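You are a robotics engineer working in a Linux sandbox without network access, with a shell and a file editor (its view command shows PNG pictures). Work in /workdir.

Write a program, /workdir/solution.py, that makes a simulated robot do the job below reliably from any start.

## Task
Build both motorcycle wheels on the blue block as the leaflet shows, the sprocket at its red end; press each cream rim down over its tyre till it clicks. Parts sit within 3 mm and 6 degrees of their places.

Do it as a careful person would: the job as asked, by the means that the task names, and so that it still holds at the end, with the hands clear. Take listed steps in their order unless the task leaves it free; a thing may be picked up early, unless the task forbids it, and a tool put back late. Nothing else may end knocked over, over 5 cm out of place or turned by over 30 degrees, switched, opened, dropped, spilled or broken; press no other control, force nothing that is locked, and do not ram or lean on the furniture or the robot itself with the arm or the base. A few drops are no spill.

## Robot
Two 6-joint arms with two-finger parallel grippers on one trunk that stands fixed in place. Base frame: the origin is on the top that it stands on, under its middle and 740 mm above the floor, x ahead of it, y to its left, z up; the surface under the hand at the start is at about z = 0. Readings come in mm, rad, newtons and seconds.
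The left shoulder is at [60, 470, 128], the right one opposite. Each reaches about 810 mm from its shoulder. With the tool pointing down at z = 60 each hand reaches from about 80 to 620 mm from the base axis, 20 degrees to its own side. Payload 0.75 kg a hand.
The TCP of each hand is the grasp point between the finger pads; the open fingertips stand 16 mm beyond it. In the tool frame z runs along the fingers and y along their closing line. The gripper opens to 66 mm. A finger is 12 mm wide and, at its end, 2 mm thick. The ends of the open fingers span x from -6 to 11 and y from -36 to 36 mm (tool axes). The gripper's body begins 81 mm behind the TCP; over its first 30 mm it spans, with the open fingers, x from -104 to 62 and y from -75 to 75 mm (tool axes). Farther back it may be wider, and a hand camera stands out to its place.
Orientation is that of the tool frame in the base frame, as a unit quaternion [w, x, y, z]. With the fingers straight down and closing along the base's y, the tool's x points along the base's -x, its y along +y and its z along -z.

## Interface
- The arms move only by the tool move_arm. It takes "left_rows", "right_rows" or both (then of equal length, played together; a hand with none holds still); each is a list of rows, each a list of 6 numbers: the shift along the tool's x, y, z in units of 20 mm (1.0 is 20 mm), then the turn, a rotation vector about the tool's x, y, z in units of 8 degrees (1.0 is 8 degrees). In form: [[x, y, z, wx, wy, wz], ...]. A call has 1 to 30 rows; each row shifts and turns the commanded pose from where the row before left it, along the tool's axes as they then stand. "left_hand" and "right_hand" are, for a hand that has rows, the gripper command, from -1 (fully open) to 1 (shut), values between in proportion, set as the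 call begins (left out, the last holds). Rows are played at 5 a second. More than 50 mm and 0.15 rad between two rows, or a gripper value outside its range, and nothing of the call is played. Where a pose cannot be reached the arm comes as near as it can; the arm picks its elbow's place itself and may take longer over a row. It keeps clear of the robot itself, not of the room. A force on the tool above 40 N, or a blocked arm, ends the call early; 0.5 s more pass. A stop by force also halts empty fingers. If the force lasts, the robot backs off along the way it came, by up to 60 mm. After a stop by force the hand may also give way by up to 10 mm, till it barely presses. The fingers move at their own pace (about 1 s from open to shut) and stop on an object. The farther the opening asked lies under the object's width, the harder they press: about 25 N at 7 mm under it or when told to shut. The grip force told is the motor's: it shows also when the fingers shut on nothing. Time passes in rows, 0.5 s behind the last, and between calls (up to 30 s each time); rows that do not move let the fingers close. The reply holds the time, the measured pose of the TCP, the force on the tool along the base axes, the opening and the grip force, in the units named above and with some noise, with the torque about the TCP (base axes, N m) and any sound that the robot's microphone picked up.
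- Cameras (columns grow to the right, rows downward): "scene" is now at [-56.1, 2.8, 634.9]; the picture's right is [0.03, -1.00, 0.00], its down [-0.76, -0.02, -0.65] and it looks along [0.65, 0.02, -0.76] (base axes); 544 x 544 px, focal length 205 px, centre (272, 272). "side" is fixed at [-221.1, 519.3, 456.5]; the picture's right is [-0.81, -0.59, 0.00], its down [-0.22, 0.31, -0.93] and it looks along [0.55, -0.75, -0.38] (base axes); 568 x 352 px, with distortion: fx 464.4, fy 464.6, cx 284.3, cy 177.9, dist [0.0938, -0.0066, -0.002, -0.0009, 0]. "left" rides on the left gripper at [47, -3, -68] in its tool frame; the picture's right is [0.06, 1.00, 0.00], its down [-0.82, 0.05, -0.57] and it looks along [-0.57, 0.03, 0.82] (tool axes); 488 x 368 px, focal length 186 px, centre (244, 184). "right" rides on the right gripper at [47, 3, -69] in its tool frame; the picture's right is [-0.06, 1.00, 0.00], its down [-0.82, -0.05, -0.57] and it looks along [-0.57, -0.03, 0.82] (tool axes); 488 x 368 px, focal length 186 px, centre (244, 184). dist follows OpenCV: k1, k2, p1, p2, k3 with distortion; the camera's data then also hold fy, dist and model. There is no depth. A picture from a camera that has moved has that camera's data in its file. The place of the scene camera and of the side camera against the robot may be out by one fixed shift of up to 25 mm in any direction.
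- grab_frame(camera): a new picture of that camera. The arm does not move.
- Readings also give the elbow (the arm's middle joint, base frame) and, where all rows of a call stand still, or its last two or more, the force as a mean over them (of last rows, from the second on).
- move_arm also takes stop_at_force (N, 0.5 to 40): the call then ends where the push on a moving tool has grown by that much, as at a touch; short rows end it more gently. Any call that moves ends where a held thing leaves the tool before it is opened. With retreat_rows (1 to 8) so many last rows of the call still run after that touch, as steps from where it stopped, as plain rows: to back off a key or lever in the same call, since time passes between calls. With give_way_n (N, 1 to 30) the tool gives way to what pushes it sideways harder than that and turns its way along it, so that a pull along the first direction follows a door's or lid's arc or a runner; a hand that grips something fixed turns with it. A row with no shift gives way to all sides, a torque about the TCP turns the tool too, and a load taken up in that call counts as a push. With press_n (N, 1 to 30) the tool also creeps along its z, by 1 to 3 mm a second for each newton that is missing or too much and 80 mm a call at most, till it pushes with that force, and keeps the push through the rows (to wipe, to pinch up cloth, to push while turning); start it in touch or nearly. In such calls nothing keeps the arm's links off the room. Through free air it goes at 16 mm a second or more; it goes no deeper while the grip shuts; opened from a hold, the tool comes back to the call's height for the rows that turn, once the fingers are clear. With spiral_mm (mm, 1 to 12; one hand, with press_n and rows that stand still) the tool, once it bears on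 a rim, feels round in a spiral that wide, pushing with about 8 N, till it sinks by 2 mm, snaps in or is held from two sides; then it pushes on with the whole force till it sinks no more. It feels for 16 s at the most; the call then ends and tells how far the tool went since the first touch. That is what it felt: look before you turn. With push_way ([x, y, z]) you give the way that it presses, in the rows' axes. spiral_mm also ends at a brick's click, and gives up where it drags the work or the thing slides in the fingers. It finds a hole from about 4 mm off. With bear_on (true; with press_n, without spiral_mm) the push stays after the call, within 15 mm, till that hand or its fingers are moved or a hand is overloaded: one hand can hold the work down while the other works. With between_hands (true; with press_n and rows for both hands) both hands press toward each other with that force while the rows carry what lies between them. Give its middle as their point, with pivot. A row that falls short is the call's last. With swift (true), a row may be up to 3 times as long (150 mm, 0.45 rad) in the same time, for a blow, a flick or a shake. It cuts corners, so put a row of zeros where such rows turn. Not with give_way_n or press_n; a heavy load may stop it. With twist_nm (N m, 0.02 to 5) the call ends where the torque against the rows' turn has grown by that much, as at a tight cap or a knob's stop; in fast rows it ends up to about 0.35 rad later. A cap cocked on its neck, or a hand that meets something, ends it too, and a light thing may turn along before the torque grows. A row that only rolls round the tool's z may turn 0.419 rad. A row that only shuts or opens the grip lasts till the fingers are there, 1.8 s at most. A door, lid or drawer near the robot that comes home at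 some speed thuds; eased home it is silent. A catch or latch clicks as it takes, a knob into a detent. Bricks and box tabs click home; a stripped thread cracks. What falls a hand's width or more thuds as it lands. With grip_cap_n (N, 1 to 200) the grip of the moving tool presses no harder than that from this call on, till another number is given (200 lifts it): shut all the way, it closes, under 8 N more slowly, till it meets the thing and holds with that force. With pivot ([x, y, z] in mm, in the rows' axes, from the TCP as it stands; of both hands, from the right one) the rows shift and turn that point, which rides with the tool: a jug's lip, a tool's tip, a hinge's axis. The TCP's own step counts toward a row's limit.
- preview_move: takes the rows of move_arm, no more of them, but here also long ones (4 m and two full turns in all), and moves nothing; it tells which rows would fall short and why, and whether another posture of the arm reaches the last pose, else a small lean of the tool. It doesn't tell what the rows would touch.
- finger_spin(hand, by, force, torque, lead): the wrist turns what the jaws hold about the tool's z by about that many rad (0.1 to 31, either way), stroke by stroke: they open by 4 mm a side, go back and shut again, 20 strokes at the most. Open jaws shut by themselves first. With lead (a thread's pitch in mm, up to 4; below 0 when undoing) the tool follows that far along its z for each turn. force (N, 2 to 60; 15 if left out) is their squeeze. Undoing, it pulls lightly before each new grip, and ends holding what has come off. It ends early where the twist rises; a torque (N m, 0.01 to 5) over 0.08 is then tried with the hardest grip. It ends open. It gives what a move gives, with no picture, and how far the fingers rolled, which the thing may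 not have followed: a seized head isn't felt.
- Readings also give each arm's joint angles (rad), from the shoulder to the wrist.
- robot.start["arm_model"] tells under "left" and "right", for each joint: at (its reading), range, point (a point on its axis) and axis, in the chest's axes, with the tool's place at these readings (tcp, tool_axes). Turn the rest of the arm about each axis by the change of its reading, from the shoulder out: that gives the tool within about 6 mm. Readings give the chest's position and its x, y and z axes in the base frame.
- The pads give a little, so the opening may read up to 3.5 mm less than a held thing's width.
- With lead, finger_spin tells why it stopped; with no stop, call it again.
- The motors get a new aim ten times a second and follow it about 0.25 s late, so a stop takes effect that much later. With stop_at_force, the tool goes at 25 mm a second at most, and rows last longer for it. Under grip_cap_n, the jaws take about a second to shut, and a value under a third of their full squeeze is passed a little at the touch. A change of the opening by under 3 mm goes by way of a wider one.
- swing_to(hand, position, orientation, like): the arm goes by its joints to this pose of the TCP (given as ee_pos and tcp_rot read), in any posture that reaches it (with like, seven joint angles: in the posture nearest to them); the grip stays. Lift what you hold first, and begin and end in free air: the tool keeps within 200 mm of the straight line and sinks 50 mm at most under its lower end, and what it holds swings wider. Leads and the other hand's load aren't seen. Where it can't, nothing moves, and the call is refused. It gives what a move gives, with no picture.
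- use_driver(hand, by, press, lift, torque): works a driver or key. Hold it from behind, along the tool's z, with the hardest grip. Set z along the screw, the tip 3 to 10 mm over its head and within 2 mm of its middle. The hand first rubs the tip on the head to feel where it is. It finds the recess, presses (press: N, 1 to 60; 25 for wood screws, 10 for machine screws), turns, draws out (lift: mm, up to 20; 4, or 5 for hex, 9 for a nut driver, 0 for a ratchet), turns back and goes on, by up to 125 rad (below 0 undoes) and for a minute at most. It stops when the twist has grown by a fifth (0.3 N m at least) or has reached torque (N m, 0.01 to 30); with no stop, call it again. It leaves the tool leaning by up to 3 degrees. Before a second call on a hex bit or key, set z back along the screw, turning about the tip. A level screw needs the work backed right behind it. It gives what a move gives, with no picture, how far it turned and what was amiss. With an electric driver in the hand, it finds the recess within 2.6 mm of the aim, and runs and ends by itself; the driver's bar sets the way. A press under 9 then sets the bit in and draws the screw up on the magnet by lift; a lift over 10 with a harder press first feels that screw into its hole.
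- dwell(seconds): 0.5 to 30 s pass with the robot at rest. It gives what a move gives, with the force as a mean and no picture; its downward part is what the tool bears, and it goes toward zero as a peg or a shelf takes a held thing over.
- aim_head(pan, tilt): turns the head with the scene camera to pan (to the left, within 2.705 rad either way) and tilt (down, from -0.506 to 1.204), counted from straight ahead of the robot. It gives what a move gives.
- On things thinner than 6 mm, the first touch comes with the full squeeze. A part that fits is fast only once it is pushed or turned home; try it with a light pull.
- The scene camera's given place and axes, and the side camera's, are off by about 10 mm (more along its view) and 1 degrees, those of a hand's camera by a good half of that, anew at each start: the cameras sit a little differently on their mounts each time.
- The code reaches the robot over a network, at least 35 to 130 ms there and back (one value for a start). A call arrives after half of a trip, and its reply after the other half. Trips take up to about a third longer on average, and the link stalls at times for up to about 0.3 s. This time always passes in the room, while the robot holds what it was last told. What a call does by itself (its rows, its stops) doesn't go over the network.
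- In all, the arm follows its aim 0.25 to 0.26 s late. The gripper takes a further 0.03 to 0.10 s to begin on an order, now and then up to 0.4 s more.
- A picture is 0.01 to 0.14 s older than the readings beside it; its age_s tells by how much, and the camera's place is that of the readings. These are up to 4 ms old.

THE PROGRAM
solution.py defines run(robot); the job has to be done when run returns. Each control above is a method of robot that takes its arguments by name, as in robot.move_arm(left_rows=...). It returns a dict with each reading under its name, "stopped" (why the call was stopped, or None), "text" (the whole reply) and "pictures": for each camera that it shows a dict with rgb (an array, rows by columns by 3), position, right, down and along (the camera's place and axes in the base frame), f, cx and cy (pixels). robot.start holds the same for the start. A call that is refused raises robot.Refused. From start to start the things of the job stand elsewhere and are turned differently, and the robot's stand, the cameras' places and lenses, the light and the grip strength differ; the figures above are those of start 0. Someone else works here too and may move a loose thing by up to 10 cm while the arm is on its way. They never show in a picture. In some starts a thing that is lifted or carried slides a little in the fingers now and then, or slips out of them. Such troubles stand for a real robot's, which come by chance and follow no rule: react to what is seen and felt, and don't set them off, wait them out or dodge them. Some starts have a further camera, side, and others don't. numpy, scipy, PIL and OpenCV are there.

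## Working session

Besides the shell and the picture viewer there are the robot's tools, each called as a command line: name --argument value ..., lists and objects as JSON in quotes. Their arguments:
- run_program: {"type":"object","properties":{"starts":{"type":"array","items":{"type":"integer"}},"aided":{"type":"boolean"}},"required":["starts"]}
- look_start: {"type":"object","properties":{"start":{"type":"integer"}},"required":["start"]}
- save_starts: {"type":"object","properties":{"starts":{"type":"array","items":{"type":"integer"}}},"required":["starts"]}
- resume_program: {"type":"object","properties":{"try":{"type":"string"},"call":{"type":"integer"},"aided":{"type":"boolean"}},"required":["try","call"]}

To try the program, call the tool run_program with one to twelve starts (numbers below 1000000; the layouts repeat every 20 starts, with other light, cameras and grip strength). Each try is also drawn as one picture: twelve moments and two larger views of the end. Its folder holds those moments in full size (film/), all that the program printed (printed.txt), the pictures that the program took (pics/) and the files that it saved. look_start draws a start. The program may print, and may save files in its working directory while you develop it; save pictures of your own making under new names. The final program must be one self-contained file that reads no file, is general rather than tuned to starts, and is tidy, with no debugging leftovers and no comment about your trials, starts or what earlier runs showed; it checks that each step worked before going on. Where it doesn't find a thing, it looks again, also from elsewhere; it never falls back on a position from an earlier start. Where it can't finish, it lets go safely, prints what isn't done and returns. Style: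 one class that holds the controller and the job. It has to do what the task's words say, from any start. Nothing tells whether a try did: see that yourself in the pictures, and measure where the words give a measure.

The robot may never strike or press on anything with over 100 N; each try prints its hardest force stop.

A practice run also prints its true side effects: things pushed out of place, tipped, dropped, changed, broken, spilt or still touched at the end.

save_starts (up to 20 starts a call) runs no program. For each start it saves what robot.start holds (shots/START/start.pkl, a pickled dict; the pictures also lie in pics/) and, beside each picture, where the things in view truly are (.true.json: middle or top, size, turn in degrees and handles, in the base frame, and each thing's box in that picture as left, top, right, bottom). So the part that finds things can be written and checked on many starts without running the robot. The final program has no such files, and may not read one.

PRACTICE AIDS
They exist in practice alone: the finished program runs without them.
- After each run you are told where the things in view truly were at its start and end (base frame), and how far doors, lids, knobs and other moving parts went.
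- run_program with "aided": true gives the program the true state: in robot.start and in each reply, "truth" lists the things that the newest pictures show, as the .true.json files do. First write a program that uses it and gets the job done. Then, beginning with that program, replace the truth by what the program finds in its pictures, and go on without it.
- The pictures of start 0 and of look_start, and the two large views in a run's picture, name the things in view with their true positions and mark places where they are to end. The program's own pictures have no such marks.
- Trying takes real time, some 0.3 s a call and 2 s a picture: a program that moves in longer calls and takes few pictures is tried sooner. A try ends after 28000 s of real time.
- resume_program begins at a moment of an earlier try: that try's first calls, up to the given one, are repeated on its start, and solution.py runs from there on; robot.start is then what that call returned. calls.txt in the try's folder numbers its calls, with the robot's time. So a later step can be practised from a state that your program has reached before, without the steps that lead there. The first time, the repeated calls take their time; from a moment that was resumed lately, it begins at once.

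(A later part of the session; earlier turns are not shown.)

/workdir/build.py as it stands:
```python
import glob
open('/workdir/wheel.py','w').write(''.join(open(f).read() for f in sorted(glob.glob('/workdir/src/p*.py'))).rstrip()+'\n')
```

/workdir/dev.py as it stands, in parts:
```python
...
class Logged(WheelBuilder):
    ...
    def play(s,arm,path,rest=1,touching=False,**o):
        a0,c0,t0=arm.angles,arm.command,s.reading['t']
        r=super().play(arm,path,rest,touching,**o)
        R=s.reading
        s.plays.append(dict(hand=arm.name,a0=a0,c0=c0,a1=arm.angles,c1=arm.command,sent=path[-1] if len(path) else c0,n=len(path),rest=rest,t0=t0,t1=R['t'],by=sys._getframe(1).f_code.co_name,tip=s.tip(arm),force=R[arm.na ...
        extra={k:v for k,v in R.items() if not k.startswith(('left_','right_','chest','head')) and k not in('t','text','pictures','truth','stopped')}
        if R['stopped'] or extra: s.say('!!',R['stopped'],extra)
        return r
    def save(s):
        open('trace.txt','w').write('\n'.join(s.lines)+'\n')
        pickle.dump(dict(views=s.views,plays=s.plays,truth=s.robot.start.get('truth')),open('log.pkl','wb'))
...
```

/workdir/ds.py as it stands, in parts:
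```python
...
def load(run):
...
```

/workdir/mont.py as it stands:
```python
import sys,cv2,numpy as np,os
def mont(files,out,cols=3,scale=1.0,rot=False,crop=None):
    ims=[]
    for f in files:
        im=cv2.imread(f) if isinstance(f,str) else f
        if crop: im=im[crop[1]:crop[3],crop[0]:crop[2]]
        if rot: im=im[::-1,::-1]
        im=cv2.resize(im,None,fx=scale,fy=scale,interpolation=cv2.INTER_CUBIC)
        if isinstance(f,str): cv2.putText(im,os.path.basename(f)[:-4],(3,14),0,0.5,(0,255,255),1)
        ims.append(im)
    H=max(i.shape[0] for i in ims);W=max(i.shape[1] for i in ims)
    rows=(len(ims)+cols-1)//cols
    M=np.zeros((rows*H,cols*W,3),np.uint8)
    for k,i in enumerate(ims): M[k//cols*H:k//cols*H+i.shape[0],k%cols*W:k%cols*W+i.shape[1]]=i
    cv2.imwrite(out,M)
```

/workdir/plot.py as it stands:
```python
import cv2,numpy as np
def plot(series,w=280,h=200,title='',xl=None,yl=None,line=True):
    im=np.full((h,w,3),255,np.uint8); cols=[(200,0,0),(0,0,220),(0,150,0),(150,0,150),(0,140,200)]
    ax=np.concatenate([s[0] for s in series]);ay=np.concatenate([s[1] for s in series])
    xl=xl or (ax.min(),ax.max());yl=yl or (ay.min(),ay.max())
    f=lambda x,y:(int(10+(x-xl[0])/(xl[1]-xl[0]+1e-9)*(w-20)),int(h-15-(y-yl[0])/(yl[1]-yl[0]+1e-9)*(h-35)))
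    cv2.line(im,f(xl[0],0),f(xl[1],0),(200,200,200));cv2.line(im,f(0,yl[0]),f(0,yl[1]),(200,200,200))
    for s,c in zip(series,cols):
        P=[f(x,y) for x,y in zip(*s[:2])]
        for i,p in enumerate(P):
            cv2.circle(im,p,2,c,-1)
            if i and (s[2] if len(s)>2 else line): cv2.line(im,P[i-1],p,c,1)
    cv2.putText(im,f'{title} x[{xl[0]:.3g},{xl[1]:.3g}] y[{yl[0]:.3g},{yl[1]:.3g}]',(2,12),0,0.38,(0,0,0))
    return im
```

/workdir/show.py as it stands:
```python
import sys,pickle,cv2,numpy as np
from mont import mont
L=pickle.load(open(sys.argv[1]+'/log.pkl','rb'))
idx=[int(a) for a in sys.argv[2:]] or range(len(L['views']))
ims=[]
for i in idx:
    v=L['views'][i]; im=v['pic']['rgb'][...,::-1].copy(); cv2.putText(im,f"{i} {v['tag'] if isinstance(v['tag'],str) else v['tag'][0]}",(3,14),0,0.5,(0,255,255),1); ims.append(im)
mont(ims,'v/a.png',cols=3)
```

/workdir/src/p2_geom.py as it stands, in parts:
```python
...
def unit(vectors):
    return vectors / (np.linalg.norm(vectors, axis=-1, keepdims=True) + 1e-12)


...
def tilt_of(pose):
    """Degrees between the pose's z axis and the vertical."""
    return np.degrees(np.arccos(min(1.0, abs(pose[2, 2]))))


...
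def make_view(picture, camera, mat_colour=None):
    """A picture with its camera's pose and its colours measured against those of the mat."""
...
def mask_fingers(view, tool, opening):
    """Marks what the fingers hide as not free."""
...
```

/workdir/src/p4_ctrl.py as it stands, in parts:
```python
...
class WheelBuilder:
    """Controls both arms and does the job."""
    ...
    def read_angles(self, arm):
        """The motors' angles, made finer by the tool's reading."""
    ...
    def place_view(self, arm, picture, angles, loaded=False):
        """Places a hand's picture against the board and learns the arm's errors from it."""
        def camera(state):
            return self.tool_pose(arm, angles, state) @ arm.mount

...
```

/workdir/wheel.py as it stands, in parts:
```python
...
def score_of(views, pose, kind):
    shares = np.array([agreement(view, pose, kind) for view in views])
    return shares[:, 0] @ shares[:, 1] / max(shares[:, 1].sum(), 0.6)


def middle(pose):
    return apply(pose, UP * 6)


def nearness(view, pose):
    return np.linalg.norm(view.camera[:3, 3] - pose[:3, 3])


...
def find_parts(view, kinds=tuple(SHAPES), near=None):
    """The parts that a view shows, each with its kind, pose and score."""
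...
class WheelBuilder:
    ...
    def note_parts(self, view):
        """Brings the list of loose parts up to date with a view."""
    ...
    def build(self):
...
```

```bash
cd /workdir; cat src/p4_ctrl.py
```

```text
# ---------------------------------------------------------------------------------- the robot

class WheelBuilder:
    """Controls both arms and does the job."""

    def __init__(self, robot):
        self.robot = robot
        self.reading = robot.start
        self.block, self.block_doubt = make_pose([*BLOCK_AT, 0]), np.diag([0.3, 0.3, 0.003]) ** 2
        self.parts = []
        self.stacks = {pin: [] for pin in PINS}
        self.clicks = 0
        self.arms = {hand: self.make_arm(hand, 3 + 18 * i) for i, hand in enumerate(HANDS)}
        # What the filter estimates: the board's x, y and heading in the base frame, then for each
        # arm its joints' offsets, their sag, an offset of the tool and offsets that hold only nearby.
        sag = [-0.0105, 0.005, 0.0105]
        self.state = np.r_[0, 0, 0, 2 * ([0] * 6 + sag + [0] * 9)]
        self.covariance = np.diag(np.r_[30, 30, 0.05, 2 * ([0.02] * 3 + [0.035] * 3 + [0.005] * 3
                                                           + [1.0] * 3 + [0] * 6)] ** 2)

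    def make_arm(self, hand, first):
        model, chest = self.reading["arm_model"][hand], np.array(self.reading["chest position"])
        axes = Rotation.from_matrix(np.transpose(model["tool_axes"])).as_matrix()
        chain = Record(zero=np.array(model["at"])[JOINTS], limits=np.array(model["range"])[JOINTS],
                       points=np.array(model["point"])[JOINTS] + chest, axes=unit(np.array(model["axis"])[JOINTS]),
                       tool=make_pose(model["tcp"] + chest, axes))
        arm = Record(name=hand, side=HANDS[hand], chain=chain, first=first, mat_colour=None,
                     parked=False, load=None, held=None)
        self.read_angles(arm)
        arm.command = arm.angles
        arm.mount = inverse(forward(chain, arm.angles)[0]) @ given_camera(self.reading["pictures"][hand])
        return arm

    # ------------------------------------------------------------------ where the hands are

    def read_angles(self, arm):
        """The motors' angles, made finer by the tool's reading."""
        angles = np.array(self.reading[arm.name + "_joint angles"])[JOINTS]
        w, x, y, z = self.reading[arm.name + "_tcp_rot"]
        read = make_pose(self.reading[arm.name + "_ee_pos"], Rotation.from_quat([x, y, z, w]).as_matrix())
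        tool, jacobian = forward(arm.chain, angles)
        weights = 1 / np.array([0.05] * 3 + [7e-4] * 3)
        rows = np.vstack([jacobian * weights[:, None], np.eye(6) / 6e-4])
        arm.angles = angles + np.linalg.lstsq(rows, np.r_[difference(read, tool) * weights, [0] * 6], rcond=None)[0]

    def board_pose(self, state=None):
        x, y, heading = (self.state if state is None else state)[:3]
        return make_pose([x, y, 0], rot([0, 0, heading]))

    def joint_errors(self, arm, angles, state):
        own = state[arm.first:arm.first + 18]
        errors = own[:6] + own[12:]
        errors[[1, 2, 4]] += own[6:9] * forward(arm.chain, angles)[1][2, [1, 2, 4]] / 500
        return errors

    def tool_pose(self, arm, angles=None, state=None):
        """Where the tool truly is at these motor angles, in the board frame."""
        angles = arm.angles if angles is None else angles
        state = self.state if state is None else state
        tool = forward(arm.chain, angles + self.joint_errors(arm, angles, state))[0]
        return inverse(self.board_pose(state)) @ tool @ make_pose(state[arm.first + 9:arm.first + 12])

    def angles_for(self, arm, pose, near=None):
        """The motor angles that put the tool at a pose of the board frame, or None."""
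        pose = self.board_pose() @ pose @ make_pose(-self.state[arm.first + 9:arm.first + 12])
        angles = backward(arm.chain, pose, self.posture_for(arm, pose) if near is None else near)
        if angles is None:
            return None
        angles = angles - self.joint_errors(arm, angles - self.joint_errors(arm, angles, self.state), self.state)
        if near is None:
            angles[5] = (angles[5] + np.pi) % (2 * np.pi) - np.pi
        inside = (angles > arm.chain.limits[:, 0] + 0.08).all() and (angles < arm.chain.limits[:, 1] - 0.08).all()
        return angles if inside and angles[2] > 0.4 else None

    def posture_for(self, arm, pose):
        """Rough joint angles, with the elbow up, from which a pose of the base frame is sought."""
        chain = arm.chain
        headings = [np.arctan2(*(p[:3, 3] - chain.points[0])[1::-1]) for p in (pose, chain.tool)]
        angles = np.array([chain.zero[0] + (headings[0] - headings[1]) * chain.axes[0, 2], 0.4, 1.4, 0, 1.3, 0])
        tool, jacobian = forward(chain, angles)
        angles[5] = difference(pose, tool)[3:] @ jacobian[3:, 5]
        return angles

    def tip(self, arm):
        return apply(self.tool_pose(arm), TIP)

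    def width(self, arm):
        return self.reading[arm.name + "_grip_width"]

    # ------------------------------------------------------------------ moving

    def play(self, arm, path, rest=1, touching=False, **options):
        """Commands the joint angles of the path, row by row. False if the call was stopped.

        The command cannot be read, so it is inferred from how the joints follow it.
        """
        before, previous, rows = arm.angles, forward(arm.chain, arm.command)[0], []
        for angles in path:
            pose = forward(arm.chain, angles)[0]
            step = inverse(previous) @ pose
            rows.append([*map(float, step[:3, 3] / 20), *map(float, np.degrees(rotvec(step[:3, :3])) / 8)])
            previous = pose
        rows += [[0.0] * 6] * rest
        for first in range(0, len(rows), 30):
            self.reading = self.robot.move_arm(**{arm.name + "_rows": rows[first:first + 30]}, **options)
            self.clicks += "click" in self.reading["text"]
            if self.reading["stopped"]:
                break
        for other in self.arms.values():
            self.read_angles(other)
        arm.parked = False
        if self.reading["stopped"]:
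            arm.command = arm.angles
            return False
        lead, moved = (path[-1] if len(path) else arm.command) - arm.angles, arm.angles - before
        if not touching:
            likely = np.where(np.abs(moved) > 0.0012 + 0.06 * PLAY, np.sign(moved) * PLAY,
                              np.clip(lead, -PLAY - SCATTER, PLAY + SCATTER))
            lead += (likely - lead) * (1.0 if np.abs(likely - lead).max() > 0.03 else 0.65)
        arm.command = arm.angles + lead
        return True

    def route(self, arm, pose, speed=30.0, begin=None):
        """The joint angles along a straight line to the pose, or None if it is out of reach."""
        goal = self.angles_for(arm, pose)
        if goal is None:
            return None
        begin = arm.angles if begin is None else begin
        start, path = self.tool_pose(arm, begin), []
        count = int(max(np.linalg.norm(pose[:3, 3] - start[:3, 3]) / speed, np.abs(goal - begin).sum() / 0.2,
                        np.abs(goal - begin).max() / 0.11, np.linalg.norm(difference(pose, start)[3:]) / 0.11)) + 1
        for share in np.arange(1, count + 1) / count:
            angles = begin + (goal - begin) * share
            on_line = make_pose(start[:3, 3] + (pose[:3, 3] - start[:3, 3]) * share, self.tool_pose(arm, angles)[:3, :3])
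            straight = self.angles_for(arm, on_line, angles)
            path.append(angles if straight is None else straight)

    def follow(self, arm, path):
        """Moves through the joint angles, each joint led by its dead band. False if it was stopped."""
        if path is None:
            return False
        ways = np.clip(np.diff(path, axis=0, prepend=[arm.angles]) / 0.002, -1, 1)
        path = path + ways * PLAY * 0.9
        if np.abs(path[0] - arm.command).max() > 0.03:
            path = np.vstack([arm.angles + ways[0] * PLAY * 0.9, path])
        return self.play(arm, path, rest=2)

    def travel(self, arm, pose, speed=30.0):
        return self.follow(arm, self.route(arm, pose, speed))

    def jacobian(self, arm, point):
        """How a point of the tool frame moves with the joints, in the board frame."""
        jacobian = np.kron(np.eye(2), self.board_pose()[:3, :3].T) @ forward(arm.chain, arm.angles)[1]
        jacobian[:3] += np.cross(jacobian[3:].T, self.tool_pose(arm)[:3, :3] @ point).T
        return jacobian

    def nudge(self, arm, pose, point=TIP, push=None):
        """One small step that brings a point of the tool frame to where it is in the pose.

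        Joints that would add more scatter than they gain are left alone. With push, the point
        also bears down with so many newtons.
        """
        jacobian, weights = self.jacobian(arm, point), np.array([1, 1, 0.5, 30, 30, 15])
        rows, error = jacobian * weights[:, None], self.miss(arm, pose, point) * weights
        lead = np.clip(arm.command - arm.angles, -PLAY, PLAY)
        best = (np.inf, None)
        for choice in range(64):
            used = (choice >> np.arange(6)) & 1 > 0
            step = np.zeros(6)
            step[used] = np.linalg.solve(rows[:, used].T @ rows[:, used] + 100 * np.eye(used.sum()), rows[:, used].T @ error)
            crossing = np.abs(np.sign(step) * PLAY - lead) * used
            doubt = np.linalg.norm(rows, axis=0) * (0.08 * crossing + 0.5 * SCATTER * used)
            cost = np.sum((error - rows @ step) ** 2) + np.sum(doubt ** 2)
            if cost < best[0]:
                best = (cost, step)
        step = best[1]
        lead = np.where(step != 0, np.sign(step) * PLAY, 0.7 * lead) - (push or 0) * jacobian[2] / STIFFNESS
        return self.play(arm, [arm.angles + step + lead], touching=push is not None)

    def miss(self, arm, pose, point=TIP):
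        return difference(pose @ make_pose(point), self.tool_pose(arm) @ make_pose(point))

    def settle(self, arm, pose, within, point=TIP, height=1.2, tries=12):
        """Nudges until the point is that near to its place sideways and in height."""
        for count in range(tries):
            miss, patience = self.miss(arm, pose, point), 1 + max(0, count - 4) * 0.1
            if np.hypot(*miss[:2]) < within * patience and abs(miss[2]) < height * patience and np.linalg.norm(miss[3:]) < 0.025:
                return True
            if not self.nudge(arm, pose, point):
                return False
        return np.linalg.norm(self.miss(arm, pose, point)[:3]) < 2 * (within + height)

    def lower(self, arm, pose, point, force):
        """Feels its way down to the pose with at most that force. Gives the height that is left."""
        push = 0.0
        for _ in range(30):
            left = -self.miss(arm, pose, point)[2]
            if left < 0.6 or push > force:
                break
            step = min(left, 2.5)
            if not self.nudge(arm, shifted(pose, UP * (left - step)), point, push):
                break
            gain = left + self.miss(arm, pose, point)[2]
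            push = max(0.0, push + (force / 4 if gain < 0.3 * step else 0.4 * (step - gain) - 0.3))
        return -self.miss(arm, pose, point)[2]

    def set_opening(self, arm, opening, rows=6):
        self.play(arm, [], rest=rows, touching=True, **{arm.name + "_hand": float(np.clip(1 - 2 * opening / OPEN, -1, 1))})

    def rise(self, arm, height=TRAVEL_Z):
        lack = height - self.tip(arm)[2]
        return lack < 6 or self.travel(arm, shifted(self.tool_pose(arm), UP * lack))

    def go_over(self, arm, pose):
        """Goes to a pose at the height of travel or over it, round what stands tall in the way."""
        if not self.rise(arm):
            return False
        pose = shifted(pose, UP * max(0, TRAVEL_Z - apply(pose, TIP)[2]))
        path, tall = self.route(arm, pose), self.tall_things()
        if path is not None and min(room(self.tool_pose(arm, angles), OPEN, tall) for angles in path) < -3:
            middle_way = apply(inverse(self.board_pose()), [230, arm.side * 170, TRAVEL_Z + 15])
            if not all(self.travel(arm, tool_at(middle_way, turned[:3, :3])) for turned in (self.tool_pose(arm), pose)):
                return False
            path = self.route(arm, pose)
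        return self.follow(arm, path)

    def park(self, arm):
        if not arm.parked:
            self.go_over(arm, inverse(self.board_pose()) @ tool_at([250, arm.side * 400, 210], pointing_down(0)))
            arm.parked = True

    def take_over(self, arm):
        """Clears the other arm out of this one's way."""
        for other in self.arms.values():
            if other is not arm:
                self.park(other)

    # ------------------------------------------------------------------ looking

    def find_board(self):
        """Finds the board roughly with the scene camera."""
        for aim in (None, (0.0, 1.0), (0.5, 0.9), (-0.5, 0.9)):
            if aim:
                self.robot.aim_head(pan=aim[0], tilt=aim[1])
            picture = self.robot.grab_frame(camera="scene")["pictures"]["scene"]
            place = locate_board(make_view(picture, given_camera(picture)))
            if place is not None:
                self.state[:3] = place
                self.forget(slice(0, 3), [25, 25, 0.04])
                return True
        return False

    def forget(self, states, spread):
        self.covariance[states, :] = self.covariance[:, states] = 0
        self.covariance[states, states] = np.diag(np.square(spread))

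    def calibrate_camera(self, arm, pictures):
        """Finds how the camera sits on the hand from the open fingers, which all pictures share."""
        brightest = dict(pictures[0], rgb=np.max([picture["rgb"] for picture in pictures], axis=0))
        fit = fit_pose([make_view(brightest, arm.mount)], np.eye(4), arm.mount[:3, 3], [5] * 3 + [0.006] * 3,
                       [(find_finger_edges, reach) for reach in (30, 20, 10, 5, 3, 2, 2)])
        if (np.abs(fit.errors) < 0.7).sum() < 45:
            return False
        arm.mount = inverse(fit.pose) @ arm.mount
        return True

    def look(self, arm, loaded=False):
        self.reading = self.robot.grab_frame(camera=arm.name)
        self.read_angles(arm)
        return self.place_view(arm, self.reading["pictures"][arm.name], arm.angles, loaded)

    def place_view(self, arm, picture, angles, loaded=False):
        """Places a hand's picture against the board and learns the arm's errors from it."""
        def camera(state):
            return self.tool_pose(arm, angles, state) @ arm.mount

        def find_outlines(view, pose, reach):
            block = find_block_edges(view, pose @ self.block, reach)
            block[:, :3], block[:, 7] = apply(self.block, block[:, :3]), np.maximum(block[:, 7], 3)
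            return np.vstack([find_mat_edges(view, pose, reach), block])

        def find_all(view, pose, reach):
            return np.vstack([find_mat_edges(view, pose, 4), find_grid_lines(view, pose, reach)])

        nearby = slice(arm.first + 12, arm.first + 18)
        self.forget(nearby, np.array([1.5, 1.5, 2, 5, 3, 2]) * (4e-3 if loaded else 1e-3))
        self.covariance[:3, :3] += np.diag([0.5, 0.5, 0.002]) ** 2
        expected = camera(self.state)
        view = make_view(picture, expected, arm.mat_colour)
        arm.mat_colour = view.mat_colour
        mask_fingers(view, expected @ inverse(arm.mount), self.width(arm))
        rates = np.zeros((6, len(self.state)))
        for i in (0, 1, 2, *range(arm.first, arm.first + 18)):
            rates[:, i] = difference(camera(self.state + 1e-4 * np.eye(len(self.state))[i]), expected) / 1e-4
        spread = rates @ self.covariance @ rates.T
        reaches = (40, 30, 20, 12, 7, 4) if np.trace(spread[:3, :3]) > 25 else (16, 8, 4)
        fit = fit_pose([view], np.eye(4), expected[:3, 3], spread + np.diag([3] * 3 + [0.01] * 3) ** 2,
                       [(find_outlines, reach) for reach in reaches] + [(find_all, reach) for reach in (3.5, 2.5, 1.5, 1.5)])
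        lines = np.abs(fit.errors[fit.noise < 1])
        view.tracked = (lines < 0.5).sum() > max(40, 0.75 * len(lines))
        if view.tracked:
            seen, before = inverse(fit.pose) @ expected, self.state.copy()
            before[nearby] = 0
            gain = self.covariance @ rates.T @ np.linalg.inv(spread + np.linalg.inv(fit.information + 1e-6 * np.eye(6)))
            for _ in range(3):
                self.state = before + gain @ (difference(seen, camera(self.state)) + rates @ (self.state - before))
            self.covariance -= gain @ rates @ self.covariance
            self.covariance = (self.covariance + self.covariance.T) / 2
        view.camera = camera(self.state)
        view.tool = view.camera @ inverse(arm.mount)
        if view.tracked:
            self.track_block(view)
        return view

    def track_block(self, view):
        """Follows the block, which lies loose on the mat."""
        free = [0, 1, 5]
        fit = fit_pose([view], self.block, self.block[:3, 3], [4, 4, 0.01, 1e-4, 1e-4, 0.05],
                       [(find_block_edges, reach) for reach in (12, 6, 3, 1.5, 1.5)])
        if (np.abs(fit.errors) < 0.8).sum() < 45:
            return
        change = difference(fit.pose, self.block)[free]
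        noise = 4 * np.linalg.inv(fit.information[np.ix_(free, free)] + np.diag([0.01, 0.01, 10])) + np.diag([0.4, 0.4, 0.004]) ** 2
        if change @ np.linalg.solve(self.block_doubt + noise, change) > 14:
            self.block_doubt = self.block_doubt + np.outer(change, change) + np.diag([1, 1, 0.01]) ** 2
        gain = self.block_doubt @ np.linalg.inv(self.block_doubt + noise)
        x, y, turn = gain @ change
        self.block = make_pose(self.block[:3, 3] + [x, y, 0], rot([0, 0, turn]) @ self.block[:3, :3])
        self.block_doubt = self.block_doubt - gain @ self.block_doubt

    def survey_poses(self, arm, places):
        """Poses from which a hand's camera sees what lies around these places of its side."""
        shoulder = apply(inverse(self.board_pose()), arm.chain.points[0])
        for x, y in places:
            pose = tool_at([x, arm.side * y, 175], rot([0, 0.17, 0]) @ pointing_down(0))
            for _ in range(10):
                if self.angles_for(arm, pose) is not None:
                    yield pose
                    break
                pose = shifted(pose, unit(shoulder - pose[:3, 3]) * 15)

    def first_survey(self, arm):
        """Takes the pictures that calibrate the arm and returns them as views."""
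        self.set_opening(arm, OPEN, 2)
        shots = []
        for pose in self.survey_poses(arm, SURVEY):
            if self.go_over(arm, pose):
                shots.append((self.robot.grab_frame(camera=arm.name)["pictures"][arm.name], arm.angles))
        if not shots or not self.calibrate_camera(arm, [picture for picture, _ in shots]):
            return []
        return [self.place_view(arm, *shot) for shot in shots]
```

```bash
cd /workdir; cat src/p5_job.py
```

```text
    # ------------------------------------------------------------------ what lies where

    def pin(self, name, height=0.0):
        return apply(self.block, [0, PINS[name], height])

    def tall_things(self):
        """The leaflet, the camera's pole and the arms' own bases."""
        base = inverse(self.board_pose())
        return [solid(make_pose([150, 0, 0], rot([0, -1.1, 0])), 0, (400, 400)),
                solid(base @ make_pose([25, 0, 0], rot([0, -0.17, 0])), 700, radius=42)] + [
                solid(base @ make_pose(arm.chain.points[0] * [1, 1, 0]), 200, radius=66) for arm in self.arms.values()]

    def fixtures(self):
        """What stands on the mat and the table, but for the loose parts."""
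        things = [solid(make_pose([x, y, 0]), HOLDER_Z, RAIL_HALF) for x, y in RAILS]
        for x, y, radius in PEGS:
            things += [solid(make_pose([x, y, 0]), HOLDER_Z, radius=radius), solid(make_pose([x, y, 0]), STUD_Z, radius=2.5)]
        return things + [solid(self.block, BLOCK_Z, np.add(BLOCK_HALF, 0.7))] + self.tall_things()

    def obstacles(self, ignored=None):
        """All solids but for one part, or one pin with its stack."""
        things = [solid(np.eye(4), 0, (2000, 2000)), solid(np.eye(4), MAT_Z, BOARD_HALF)] + self.fixtures()
        for pin, stack in self.stacks.items():
            if pin != ignored:
                things.append(solid(make_pose(self.pin(pin)), PIN_Z, radius=2.5))
                things += [solid(make_pose(self.pin(pin, height)), SHAPES[kind].height, radius=SHAPES[kind].radius)
                           for kind, height in stack]
        return things + [part_solid(part) for part in self.parts if part is not ignored]

    def note_parts(self, view):
        """Brings the list of loose parts up to date with a view."""
        def gone(part):
            sight = view.camera[:3, 3] - part.pose[:3, 3]
            return (np.linalg.norm(sight) < 280 and unit(sight)[2] > 0.75 and agreement(view, part.pose, part.kind)[1] > 0.95
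                    and best_fit([view], part.kind, middle(part.pose))[1] < 0.55)

        confirmed = []
        for found in find_parts(view):
            place = middle(found.pose)
            if any(np.linalg.norm((place - self.pin(pin))[:2]) < 22 and stack for pin, stack in self.stacks.items()):
                continue
            known = [part for part in self.parts if np.linalg.norm((middle(part.pose) - place)[:2]) < 26]
            same = [part for part in known if part.kind == found.kind]
            if same:
                self.refine(same[0], view, found.pose)
                confirmed.append(same[0])
            elif all(found.score > part.score or gone(part) for part in known):
                self.parts = [part for part in self.parts if part not in known] + [found]
                confirmed.append(found)
        self.parts = [part for part in self.parts if part in confirmed or not gone(part)]

    def refine(self, part, view, seen):
        """Adds a view to what is known of a part; older views count only while they agree with it."""
        views = [old for old in part.views[-4:] if old.tracked and view.tracked] + [view]
        alone = score_of([view], seen, part.kind)
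        fits = [fit_part(views, part.kind, make_pose(middle(start) - UP * 6), LOOSE, (3, 2.5, 1.5, 1.5), start)
                for start in (seen, part.pose)]
        pose = max(fits, key=lambda pose: score_of(views, pose, part.kind))
        if score_of([view], pose, part.kind) > 0.85 * alone and score_of(views, pose, part.kind) > 0.75 * alone:
            part.pose, part.views = pose, views
        elif nearness(view, seen) < 1.3 * nearness(part.views[-1], seen):
            part.pose, part.views = seen, [view]
        part.score = max(part.score, alone)

    def survey(self, arm, places):
        self.take_over(arm)
        for pose in self.survey_poses(arm, places):
            if self.go_over(arm, pose):
                self.note_parts(self.look(arm))

    # ------------------------------------------------------------------ planning

    def best_pose(self, arm, options, openings, solids):
        """Of (cost, tool pose) options, the cheapest one that has room and is within reach."""
        ranked = []
        for cost, pose in options:
            spare = min(room(pose, opening, solids) for opening in openings)
            if spare > 0:
                roll = self.posture_for(arm, self.board_pose() @ pose)[5]
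                ranked.append((cost + 0.25 * roll ** 2 + 0.5 * max(0, 3 - spare) ** 2, pose))
        for cost, pose in sorted(ranked, key=lambda option: option[0]):
            angles = self.angles_for(arm, shifted(pose, UP * max(0, TRAVEL_Z + 3 - apply(pose, TIP)[2])))
            if angles is not None and self.angles_for(arm, pose) is not None:
                return Record(pose=pose, cost=cost + 2 * max(0, 1 - angles[2]))
        return None

    def headings(self, arm, kind, steady):
        """(cost, heading) for the tool: near the present one if it should keep that."""
        now = np.arctan2(*-self.tool_pose(arm)[1::-1, 0])
        return [(steady * abs(turn), now + turn) for turn in np.radians(np.arange(-180, 180, 10))]

    def plan_grasp(self, arm, part, steady=0.0):
        width, opening, height = GRIPS[part.kind]
        upright = turn_onto(UP, part.pose[:3, 2])
        for leans, price in (((0,), 0), ((0.2, -0.2), 2), ((0.4, -0.4), 4)):
            options = []
            for cost, heading in self.headings(arm, part.kind, steady):
                for lean in leans:
                    for higher in (0, 1.5):
                        tip = apply(part.pose, UP * (height + higher + 3 * abs(lean)))
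                        options.append((price + cost + higher, tool_at(tip, upright @ pointing_down(heading) @ rot([0, lean, 0]))))
            grasp = self.best_pose(arm, options, (width, opening), self.obstacles(part))
            if grasp:
                return grasp
        return None

    def plan_setting(self, arm, kind, held, place, solids, steady=0.3):
        """The best pose of the tool that has the held part level with its underside at the place."""
        options = [(cost, carrying(pointing_down(heading), held, place)) for cost, heading in self.headings(arm, kind, steady)]
        return self.best_pose(arm, options, GRIPS[kind][:2], solids)

    def plan_rest(self, arm, kind, held):
        """A free, flat place to put a part down where the other hand, or else this one, can take it."""
        radius, things = SHAPES[kind].radius, self.fixtures() + [part_solid(part) for part in self.parts]
        shoulders = apply(inverse(self.board_pose()), [other.chain.points[0] for other in self.arms.values()])
        places = []
        for place in plane_points(np.arange(-230, 111, 10.0), np.arange(-200, 201, 10.0), 0).reshape(-1, 3):
            place[2], beyond = ground_at(place), (np.abs(place[:2]) - BOARD_HALF).max()
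            free = gaps(place + UP * 2 + circle(16) * (radius + 6), things).min()
            if free > 0.5 and gaps(place + UP * 2, things) > radius - 2 and not 4 - radius < beyond < radius + 8:
                reach = np.linalg.norm((shoulders - place)[:, :2], axis=1).max()
                places.append((max(reach, 520) - 3 * min(free, 6) + 10 * (beyond > 0), place))
        for _, place in sorted(places, key=lambda option: option[0])[:40]:
            plan = self.plan_setting(arm, kind, held, place, self.obstacles())
            trial = Record(kind=kind, pose=make_pose(place))
            if plan and all(self.plan_grasp(other, trial) for other in self.arms.values()):
                return Record(pose=plan.pose, place=place)
        return None

    def plan_job(self, tasks):
        """The cheapest choice of task, part and hand, or None if there is none."""
        best = None
        for part in self.parts:
            for arm in self.arms.values():
                grasp = self.plan_grasp(arm, part) if part.kind == tasks[0][0] else None
                for kind, pin, height in tasks if grasp else ():
                    setting = self.plan_setting(arm, kind, inverse(grasp.pose) @ part.pose, self.pin(pin, height), self.obstacles(pin), 0)
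                    cost = grasp.cost + (setting.cost if setting else 8) + 5 * (1 - part.score)
                    if best is None or cost < best.cost:
                        best = Record(cost=cost, arm=arm, part=part, task=(kind, pin, height), grasp=grasp)
        return best

    # ------------------------------------------------------------------ picking up

    def sight_part(self, arm, part, loaded=False):
        """Measures a part anew from near. False if it is not where it was."""
        view = self.look(arm, loaded)
        pose = fit_part([view], part.kind, part.pose, [2, 2, 2, 0.05, 0.05, 0.05], (5, 3, 2.5, 1.5, 1.5))
        if score_of([view], pose, part.kind) < 0.75:
            pose = max([pose, best_fit([view], part.kind, middle(part.pose))[0]],
                       key=lambda pose: -1 if pose is None else score_of([view], pose, part.kind))
        if score_of([view], pose, part.kind) < 0.55 or np.linalg.norm(middle(pose) - middle(part.pose)) > 8:
            return False
        self.refine(part, view, pose)
        return True

    def pick(self, arm, part, grasp):
        """Takes a loose part into the hand and lifts it."""
        width, opening, height = GRIPS[part.kind]
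        self.take_over(arm)
        for _ in range(3):
            hover = grasp.pose @ make_pose(-UP * 45)
            if not (self.go_over(arm, hover) and self.travel(arm, hover)):
                return False
            self.note_parts(self.look(arm))
            grasp = self.plan_grasp(arm, part, 1.0) if part in self.parts else None
            if grasp is None:
                return False
            if np.abs(self.miss(arm, grasp.pose @ make_pose(-UP * 45)) / np.repeat([15, 0.4], 3)).max() < 1:
                break
        above = make_pose(-UP * (SHAPES[part.kind].height - height + 5))
        relative = inverse(part.pose) @ grasp.pose
        part_pose = part.pose
        self.travel(arm, grasp.pose @ above @ make_pose(-UP * 4), 15)
        if not self.sight_part(arm, part):
            return False
        grasp = self.plan_grasp(arm, part, 6.0)
        if grasp is None:
            return False
        self.set_opening(arm, opening, 3)
        if not self.settle(arm, grasp.pose @ above, 0.7):
            return False
        for share in (0.6, 0.3):
            self.nudge(arm, grasp.pose @ make_pose(above[:3, 3] * share))
        if not self.sight_part(arm, part):
            return False
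        grasp = tool_at(apply(part.pose, UP * apply(inverse(part_pose), apply(grasp.pose, TIP))[2]), grasp.pose[:3, :3])
        if not self.settle(arm, grasp, 0.8, height=0.7):
            return False
        self.set_opening(arm, 0, 7)
        if not -4 < self.width(arm) - width < 1.5:
            self.set_opening(arm, opening)
            return False
        view = self.look(arm, True)
        pose = fit_part([view], part.kind, part.pose, [1.5, 1.5, 0.2, 0.02, 0.02, 0.02], (4, 2.5, 1.5, 1.5))
        arm.load, arm.held = part.kind, inverse(view.tool) @ pose
        self.parts.remove(part)
        return self.travel(arm, shifted(self.tool_pose(arm), UP * 12), 3) and self.rise(arm)

    def check_load(self, arm, loaded=False):
        """Measures how the part lies in the fingers. False if it is no longer there."""
        if not -5 < self.width(arm) - GRIPS[arm.load][0] < 3:
            return False
        view = self.look(arm, loaded)
        expected = view.tool @ arm.held
        pose = fit_part([view], arm.load, expected, [1.5, 1.5, 0.3, 0.03, 0.03, 0.03], (4, 2.5, 1.5, 1.5))
        fits = [fit_part([view], arm.load, expected, [3, 3, 3, 0.15, 0.15, 0.15], start=start) for start in
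                (expected, *(view.tool @ make_pose(TIP, rot([0, turn, 0])) @ make_pose(-TIP) @ arm.held for turn in (-0.25, 0.25)))]
        slid = max(fits, key=lambda pose: score_of([view], pose, arm.load))
        if score_of([view], slid, arm.load) > score_of([view], pose, arm.load) + 0.08:
            pose = slid
        arm.held = inverse(view.tool) @ pose
        return score_of([view], pose, arm.load) > 0.45

    # ------------------------------------------------------------------ putting down

    def bring_over(self, arm, plan, place):
        """Carries the load until its underside is just over the place."""
        pose = carrying(plan[:3, :3], arm.held, place + UP * 10)
        if not (self.go_over(arm, pose) and self.check_load(arm)):
            return False
        return self.travel(arm, carrying(plan[:3, :3], arm.held, place + UP * 7), 10) and self.check_load(arm)

    def let_go(self, arm):
        """Opens the fingers, draws them off the part and looks back at it."""
        kind, arm.load = arm.load, None
        self.set_opening(arm, GRIPS[kind][1])
        self.travel(arm, self.tool_pose(arm) @ make_pose(-UP * 14), 3)
        self.travel(arm, shifted(self.tool_pose(arm), UP * 16))
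        self.set_opening(arm, OPEN, 4)
        return self.look(arm)

    def put_down(self, arm):
        """Sets the load on a free place, to be gripped anew."""
        plan = self.plan_rest(arm, arm.load, arm.held)
        if not (plan and self.bring_over(arm, plan.pose, plan.place)):
            return False
        self.lower(arm, carrying(plan.pose[:3, :3], arm.held, plan.place - UP), arm.held[:3, 3], 2.0)
        self.note_parts(self.let_go(arm))
        return True

    def thread(self, arm, plan, pin, entry):
        """Centres the load over the pin and lowers it until it is guided. False if it won't go on."""
        for _ in range(6):
            def at(height):
                return carrying(plan[:3, :3], arm.held, self.pin(pin, height))

            self.settle(arm, at(entry + 2.5), 0.6, arm.held[:3, 3])
            if not self.check_load(arm):
                return False
            self.settle(arm, at(entry + 2), 0.4, arm.held[:3, 3])
            if self.lower(arm, at(entry - 5), arm.held[:3, 3], 4.0) < 2:
                return True
            self.block_doubt += np.diag([0.5, 0.5, 0.005]) ** 2
            if not self.travel(arm, shifted(self.tool_pose(arm), UP * 8), 4):
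                return False
        return False

    def mount(self, arm, pin, height):
        """Puts the load on the pin and lets it go there. False if that did not work."""
        kind = arm.load
        plan = self.plan_setting(arm, kind, arm.held, self.pin(pin, height), self.obstacles(pin))
        if plan is None:
            return self.put_down(arm) and False
        entry = self.stacks[pin][-1][1] + SHAPES["core"].height if kind == "tyre" else PIN_Z
        if not (self.bring_over(arm, plan.pose, self.pin(pin, PIN_Z)) and self.thread(arm, plan.pose, pin, entry)):
            return False
        left = (self.tool_pose(arm) @ arm.held)[2, 3] - height
        if left > 6:
            self.travel(arm, shifted(self.tool_pose(arm), UP * (3.5 - left)), 3)
        left = (self.tool_pose(arm) @ arm.held)[2, 3] - height
        self.lower(arm, shifted(self.tool_pose(arm), UP * (-1.5 - left)), arm.held[:3, 3], 3.0)
        self.block_doubt += np.diag([0.3, 0.3, 0.003]) ** 2
        view = self.let_go(arm)
        pose = fit_part([view], kind, make_pose(self.pin(pin, height)), [2, 2, 2, 0.1, 0.1, 0.1], (4, 2.5, 1.5, 1.5))
        print(kind, pin, pose[:3, 3] - self.pin(pin), tilt_of(pose), score_of([view], pose, kind))
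        self.stacks[pin].append((kind, height))
        return True

    # ------------------------------------------------------------------ the job

    def get_ready(self):
        for arm in self.arms.values():
            self.park(arm)
        if not self.find_board():
            return False
        for arm in self.arms.values():
            self.take_over(arm)
            for view in self.first_survey(arm):
                self.note_parts(view)
        return True

    def do_step(self, tasks):
        tasks = list(tasks)
        for _ in range(8):
            plan = self.plan_job(tasks)
            if plan is None:
                for arm in self.arms.values():
                    self.survey(arm, SURVEY)
                continue
            if self.pick(plan.arm, plan.part, plan.grasp) and self.mount(plan.arm, *plan.task[1:]):
                tasks.remove(plan.task)
                if not tasks:
                    return True
            elif plan.arm.load:
                return False
            else:
                self.rise(plan.arm)
                self.set_opening(plan.arm, OPEN)
        return False

    def build(self):
        if self.get_ready():
            for tasks in STEPS:
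                if not self.do_step(tasks):
                    break
        for arm in self.arms.values():
            self.park(arm)


def run(robot):
    WheelBuilder(robot).build()
```

run_program --starts '[0]'

```text
start 0: the program crashed; ended at 62 s after 25 calls; force stops 0; side effects: none; picture: runs/017_start0/film.png
truly, at the start (base frame, mm): brake drum middle [253.0, -12.0, 23.0], turned -90.0 degrees; chain sprocket middle [253.0, -80.0, 23.0], turned -90.0 degrees; grey wheel core middle [338.0, 199.0, 5.0], turned 2.0 degrees; treaded tyre middle [348.0, -277.0, 15.0], turned 43.0 degrees; grey wheel core middle [372.0, 94.0, 20.0], turned -32.0 degrees; treaded tyre middle [206.0, -258.0, 16.0], turned 23.0 degrees; cream wheel rim middle [199.0, -120.0, 17.0], turned 5.0 degrees; cream wheel rim middle [267.0, -159.0, 17.0], turned 99.0 degrees; wheel block middle [355.0, -50.0, 34.0], turned -90.0 degrees; wheel project board middle [325.0, -50.0, 12.0], turned -90.0 degrees; wheel leaflet middle [592.0, -75.0, 133.0], turned -88.0 degrees
truly, at the end (base frame, mm): brake drum middle [253.0, -12.0, 23.0], turned -90.0 degrees; chain sprocket middle [253.0, -80.0, 23.0], turned -90.0 degrees; grey wheel core middle [338.0, 199.0, 5.0], turned 2.0 degrees; treaded tyre middle [348.0, -277.0, 15.0], turned 43.0 degrees; grey wheel core middle [372.0, 94.0, 20.0], turned -32.0 degrees; treaded tyre middle [206.0, -258.0, 16.0], turned 23.0 degrees; cream wheel rim middle [199.0, -120.0, 17.0], turned 5.0 degrees; cream wheel rim middle [267.0, -159.0, 17.0], turned 99.0 degrees; wheel block middle [355.0, -50.0, 34.0], turned -90.0 degrees; wheel project board middle [325.0, -50.0, 12.0], turned -90.0 degrees;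 red tape gun middle [369.0, -606.0, 29.0], turned 10.0 degrees; wheel leaflet middle [592.0, -75.0, 133.0], turned -88.0 degrees; address label middle [360.0, -790.0, 75.0], turned -90.0 degrees; brown carton left top flap middle [215.0, -795.0, 9.0], turned to 0.0 degrees (shut 90.0, open 0.0)
truly, parts that move: brown carton left top flap turns from 90 (shut) to 0 (open) degrees: 0 at the start, 0 to 0 on the way, 0 at the end
Traceback (most recent call last):
  File "/workdir/dev.py", line 50, in run
    try: b.build()
         ~~~~~~~^^
  File "/workdir/wheel.py", line 1242, in build
    if not self.do_step(tasks):
           ~~~~~~~~~~~~^^^^^^^
  File "/workdir/wheel.py", line 1226, in do_step
    self.survey(arm, SURVEY)
    ~~~~~~~~~~~^^^^^^^^^^^^^
  File "/workdir/dev.py", line 35, in g
    r=f(s,*a,**k)
  File "/workdir/wheel.py", line 996, in survey
    self.note_parts(self.look(arm))
                    ~~~~~~~~~^^^^^
  File "/workdir/wheel.py", line 843, in look
    self.read_angles(arm)
    ~~~~~~~~~~~~~~~~^^^^^
  File "/workdir/wheel.py", line 611, in read_angles
    angles = np.array(self.reading[arm.name + "_joint angles"])[JOINTS]
                      ~~~~~~~~~~~~^^^^^^^^^^^^^^^^^^^^^^^^^^^^
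KeyError: 'left_joint angles'
```

```bash
cd /workdir; python3 - <<'E'
import re
s=open('src/p4_ctrl.py').read()
s=s.replace('''        self.reading = self.robot.grab_frame(camera=arm.name)
        self.read_angles(arm)
        return self.place_view(arm, self.reading["pictures"][arm.name], arm.angles, loaded)
''','''        return self.place_view(arm, self.robot.grab_frame(camera=arm.name)["pictures"][arm.name], arm.angles, loaded)
''')
open('src/p4_ctrl.py','w').write(s)
s=open('dev.py').read()
s=s.replace("not k.startswith(('left_','right_','chest','head'))","not k.startswith(('left','right','chest','head'))")
open('dev.py','w').write(s)
E
python3 build.py; python3 show.py runs/017_start0; cat ds.py
```

```text
import sys; sys.path.insert(0,'/workdir')
import pickle,glob,numpy as np,cv2
import wheel
from wheel import *
from mont import mont
from plot import plot
np.set_printoptions(suppress=True,linewidth=200,precision=2)
KIND={'brake drum':'drum','chain sprocket':'sprocket','grey wheel core':'core','treaded tyre':'tyre','cream wheel rim':'rim'}
def load(run):
    L=pickle.load(open(run+'/log.pkl','rb')); T=L['truth']
    c=[t['centre'] for t in T if t['name']=='wheel block'][0]; O=np.array([c[0]-30,c[1],0])
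    V=[]
    for n,d in enumerate(L['views']):
        v=make_view(d['pic'],d['camera'],d['mat_colour']); mask_fingers(v,d['tool'],d['width'])
        v.tool=d['tool'];v.tag=d['tag'];v.tracked=d['tracked'];v.hand=d['hand'];v.n=n;v.d=d
        v.truth=[Record(kind=KIND[t['name']],c=np.array(t['centre'])-O,tilt=t['tilt']) for t in (d['truth'] or []) if t['name'] in KIND]
        V.append(v)
    return V,[Record(kind=KIND[t['name']],c=np.array(t['centre'])-O,tilt=t['tilt']) for t in T if t['name'] in KIND],O
def crop(v,p,half=40,out=200,img=None):
    c=project(v,np.array(p,float)); s=v.focal/((p-v.camera[:3,3])@v.camera[:3,2])*half*2/out
    M=np.array([[s,0,c[0]-0.5-s*(out/2-0.5)],[0,s,c[1]-0.5-s*(out/2-0.5)]])
    im=cv2.warpAffine(np.ascontiguousarray(v.rgb[...,::-1]) if img is None else img,M,(out,out),flags=cv2.INTER_CUBIC|cv2.WARP_INVERSE_MAP).clip(0,255).astype(np.uint8)
    return im,(lambda px:(np.asarray(px)-c)/s+out/2-0.5)
def dots(im,P,col):
    for p in P: cv2.circle(im,(int(p[0]*16),int(p[1]*16)),12,col,-1,cv2.LINE_AA,4)
RUNS=sorted(glob.glob('/workdir/runs/010_start*'))+['/workdir/runs/009_start0']
```

View /workdir/v/a.png

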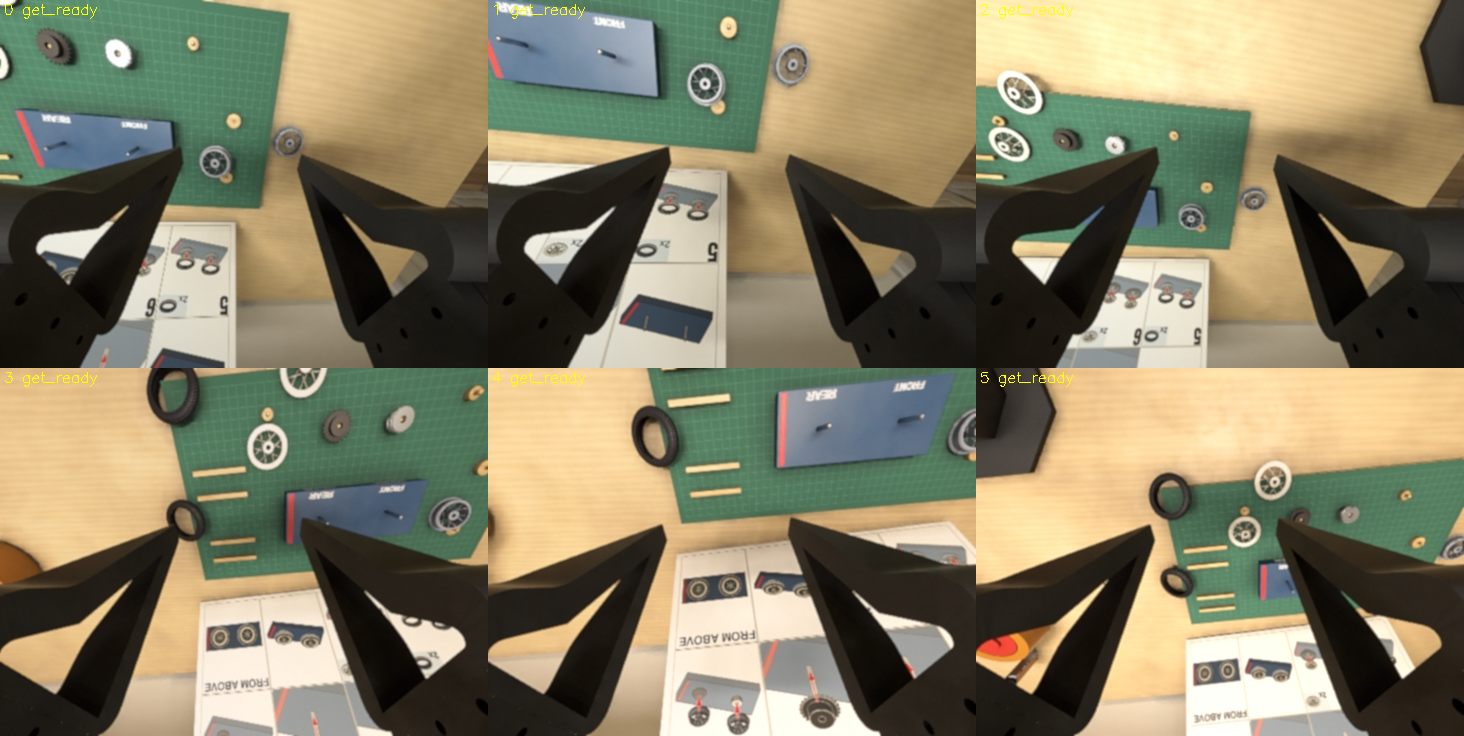

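```bash
cd /workdir; python3 - <<'E'
s=open('dev.py').read()
s=s.replace('''def run(robot):
    b=Logged(robot)
    try: b.build()
    finally: b.save()
''','''class Recorder:
    def __init__(s,robot): s.r=robot; s.start=robot.start; s.Refused=robot.Refused; s.calls=[]; s._n=0
    def __getattr__(s,name):
        def f(**k):
            try: r=getattr(s.r,name)(**k)
            except s.Refused as e:
                s.calls.append((name,k,('refused',str(e)))); raise
            s.calls.append((name,k,r)); s._n+=1; return r
        return f
class End(BaseException): pass
class Player:
    class Refused(Exception): pass
    def __init__(s,run,upto=10**9,strict=True):
        s.start,s.calls=pickle.load(open(run+'/calls.pkl','rb')); s._n=0; s.i=0; s.upto=upto; s.strict=strict
    def __getattr__(s,name):
        def f(**k):
            if s.i>=len(s.calls) or s._n>=s.upto: raise End('end')
            n,k0,r=s.calls[s.i]
            if n!=name or (s.strict and (set(k)!=set(k0) or any(len(k[a])!=len(k0[a]) for a in k if a.endswith('rows')))): raise End('diverged at %d %s %s'%(s._n,n,name))
            s.i+=1
            if isinstance(r,tuple): raise s.Refused(r[1])
            s._n+=1; return r
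        return f
def replay(run,upto=10**9,strict=True,quiet=False):
    b=Logged(Player(run,upto,strict))
    try: b.build()
    except End as e:
        if not quiet: print(e)
    return b
def run(robot):
    rec=Recorder(robot); b=Logged(rec)
    try: b.build()
    finally:
        b.save(); pickle.dump((rec.start,rec.calls),open('calls.pkl','wb'))
''')
open('dev.py','w').write(s)
E
cat > t1.py <<'E'
from ds import *
import dev
L=pickle.load(open('runs/017_start0/log.pkl','rb'))
V=[]
for n,d in enumerate(L['views']):
    v=make_view(d['pic'],d['camera'],d['mat_colour']); mask_fingers(v,d['tool'],d['width']); v.tracked=d['tracked']; v.n=n; V.append(v)
class R: start=pickle.load(open('shots/0/start.pkl','rb'))
b=WheelBuilder(R)
for v in V:
    print(v.n,[(p.kind,middle(p.pose),round(tilt_of(p.pose)),round(p.score,2)) for p in find_parts(v,('drum','sprocket'))])
    b.note_parts(v)
    print('   ',[(p.kind,middle(p.pose),round(tilt_of(p.pose)),[w.n for w in p.views]) for p in b.parts if p.kind in('drum','sprocket')])
E
python3 t1.py
```

```text
0 [('drum', array([-72.76,  35.36,  18.8 ]), 6, np.float64(0.95)), ('sprocket', array([-72.17, -30.46,  23.53]), 4, np.float64(0.88))]
    [('drum', array([-72.76,  35.36,  18.8 ]), 6, [0]), ('sprocket', array([-72.17, -30.46,  23.53]), 4, [0])]
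1 []
    [('drum', array([-72.76,  35.36,  18.8 ]), 6, [0]), ('sprocket', array([-72.17, -30.46,  23.53]), 4, [0])]
2 [('sprocket', array([-72.63, -29.2 ,  25.07]), 4, np.float64(0.84)), ('drum', array([-70.4 ,  35.34,  19.97]), 4, np.float64(0.88))]
    [('drum', array([-72.11,  38.1 ,  24.86]), 4, [0, 2]), ('sprocket', array([-72.04, -30.35,  23.7 ]), 3, [0, 2])]
3 [('sprocket', array([-72.05, -29.95,  24.34]), 2, np.float64(0.95)), ('drum', array([-72.3 ,  40.25,  20.83]), 5, np.float64(0.81))]
    [('drum', array([-72.07,  37.78,  24.25]), 4, [0, 2, 3]), ('sprocket', array([-72.05, -29.95,  24.18]), 3, [0, 2, 3])]
4 []
    [('drum', array([-72.07,  37.78,  24.25]), 4, [0, 2, 3]), ('sprocket', array([-72.05, -29.95,  24.18]), 3, [0, 2, 3])]
5 [('drum', array([-68.58,  46.84,  14.79]), 6, np.float64(0.88))]
    [('drum', array([-68.58,  46.84,  14.79]), 6, [5]), ('sprocket', array([-72.05, -29.95,  24.18]), 3, [0, 2, 3])]
```

```bash
cd /workdir; python3 - <<'E'
s=open('src/p5_job.py').read()
s=s.replace('''        if score_of([view], pose, part.kind) > 0.85 * alone and score_of(views, pose, part.kind) > 0.75 * alone:
            part.pose, part.views = pose, views
        elif nearness(view, seen) < 1.3 * nearness(part.views[-1], seen):
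            part.pose, part.views = seen, [view]
''','''        aside = np.linalg.norm(np.cross(unit(middle(seen) - view.camera[:3, 3]), middle(part.pose) - middle(seen)))
        if score_of([view], pose, part.kind) > 0.85 * alone and score_of(views, pose, part.kind) > 0.75 * alone:
            part.pose, part.views = pose, views
        elif aside > 5 or nearness(view, seen) < max(150, 0.8 * nearness(part.views[-1], seen)):
            part.pose, part.views = seen, [view]
''')
open('src/p5_job.py','w').write(s)
E
python3 build.py; python3 t1.py | tail -2
```

```text
5 [('drum', array([-68.58,  46.84,  14.79]), 6, np.float64(0.88))]
    [('drum', array([-72.07,  37.78,  24.25]), 4, [0, 2, 3]), ('sprocket', array([-72.05, -29.95,  24.18]), 3, [0, 2, 3])]
```

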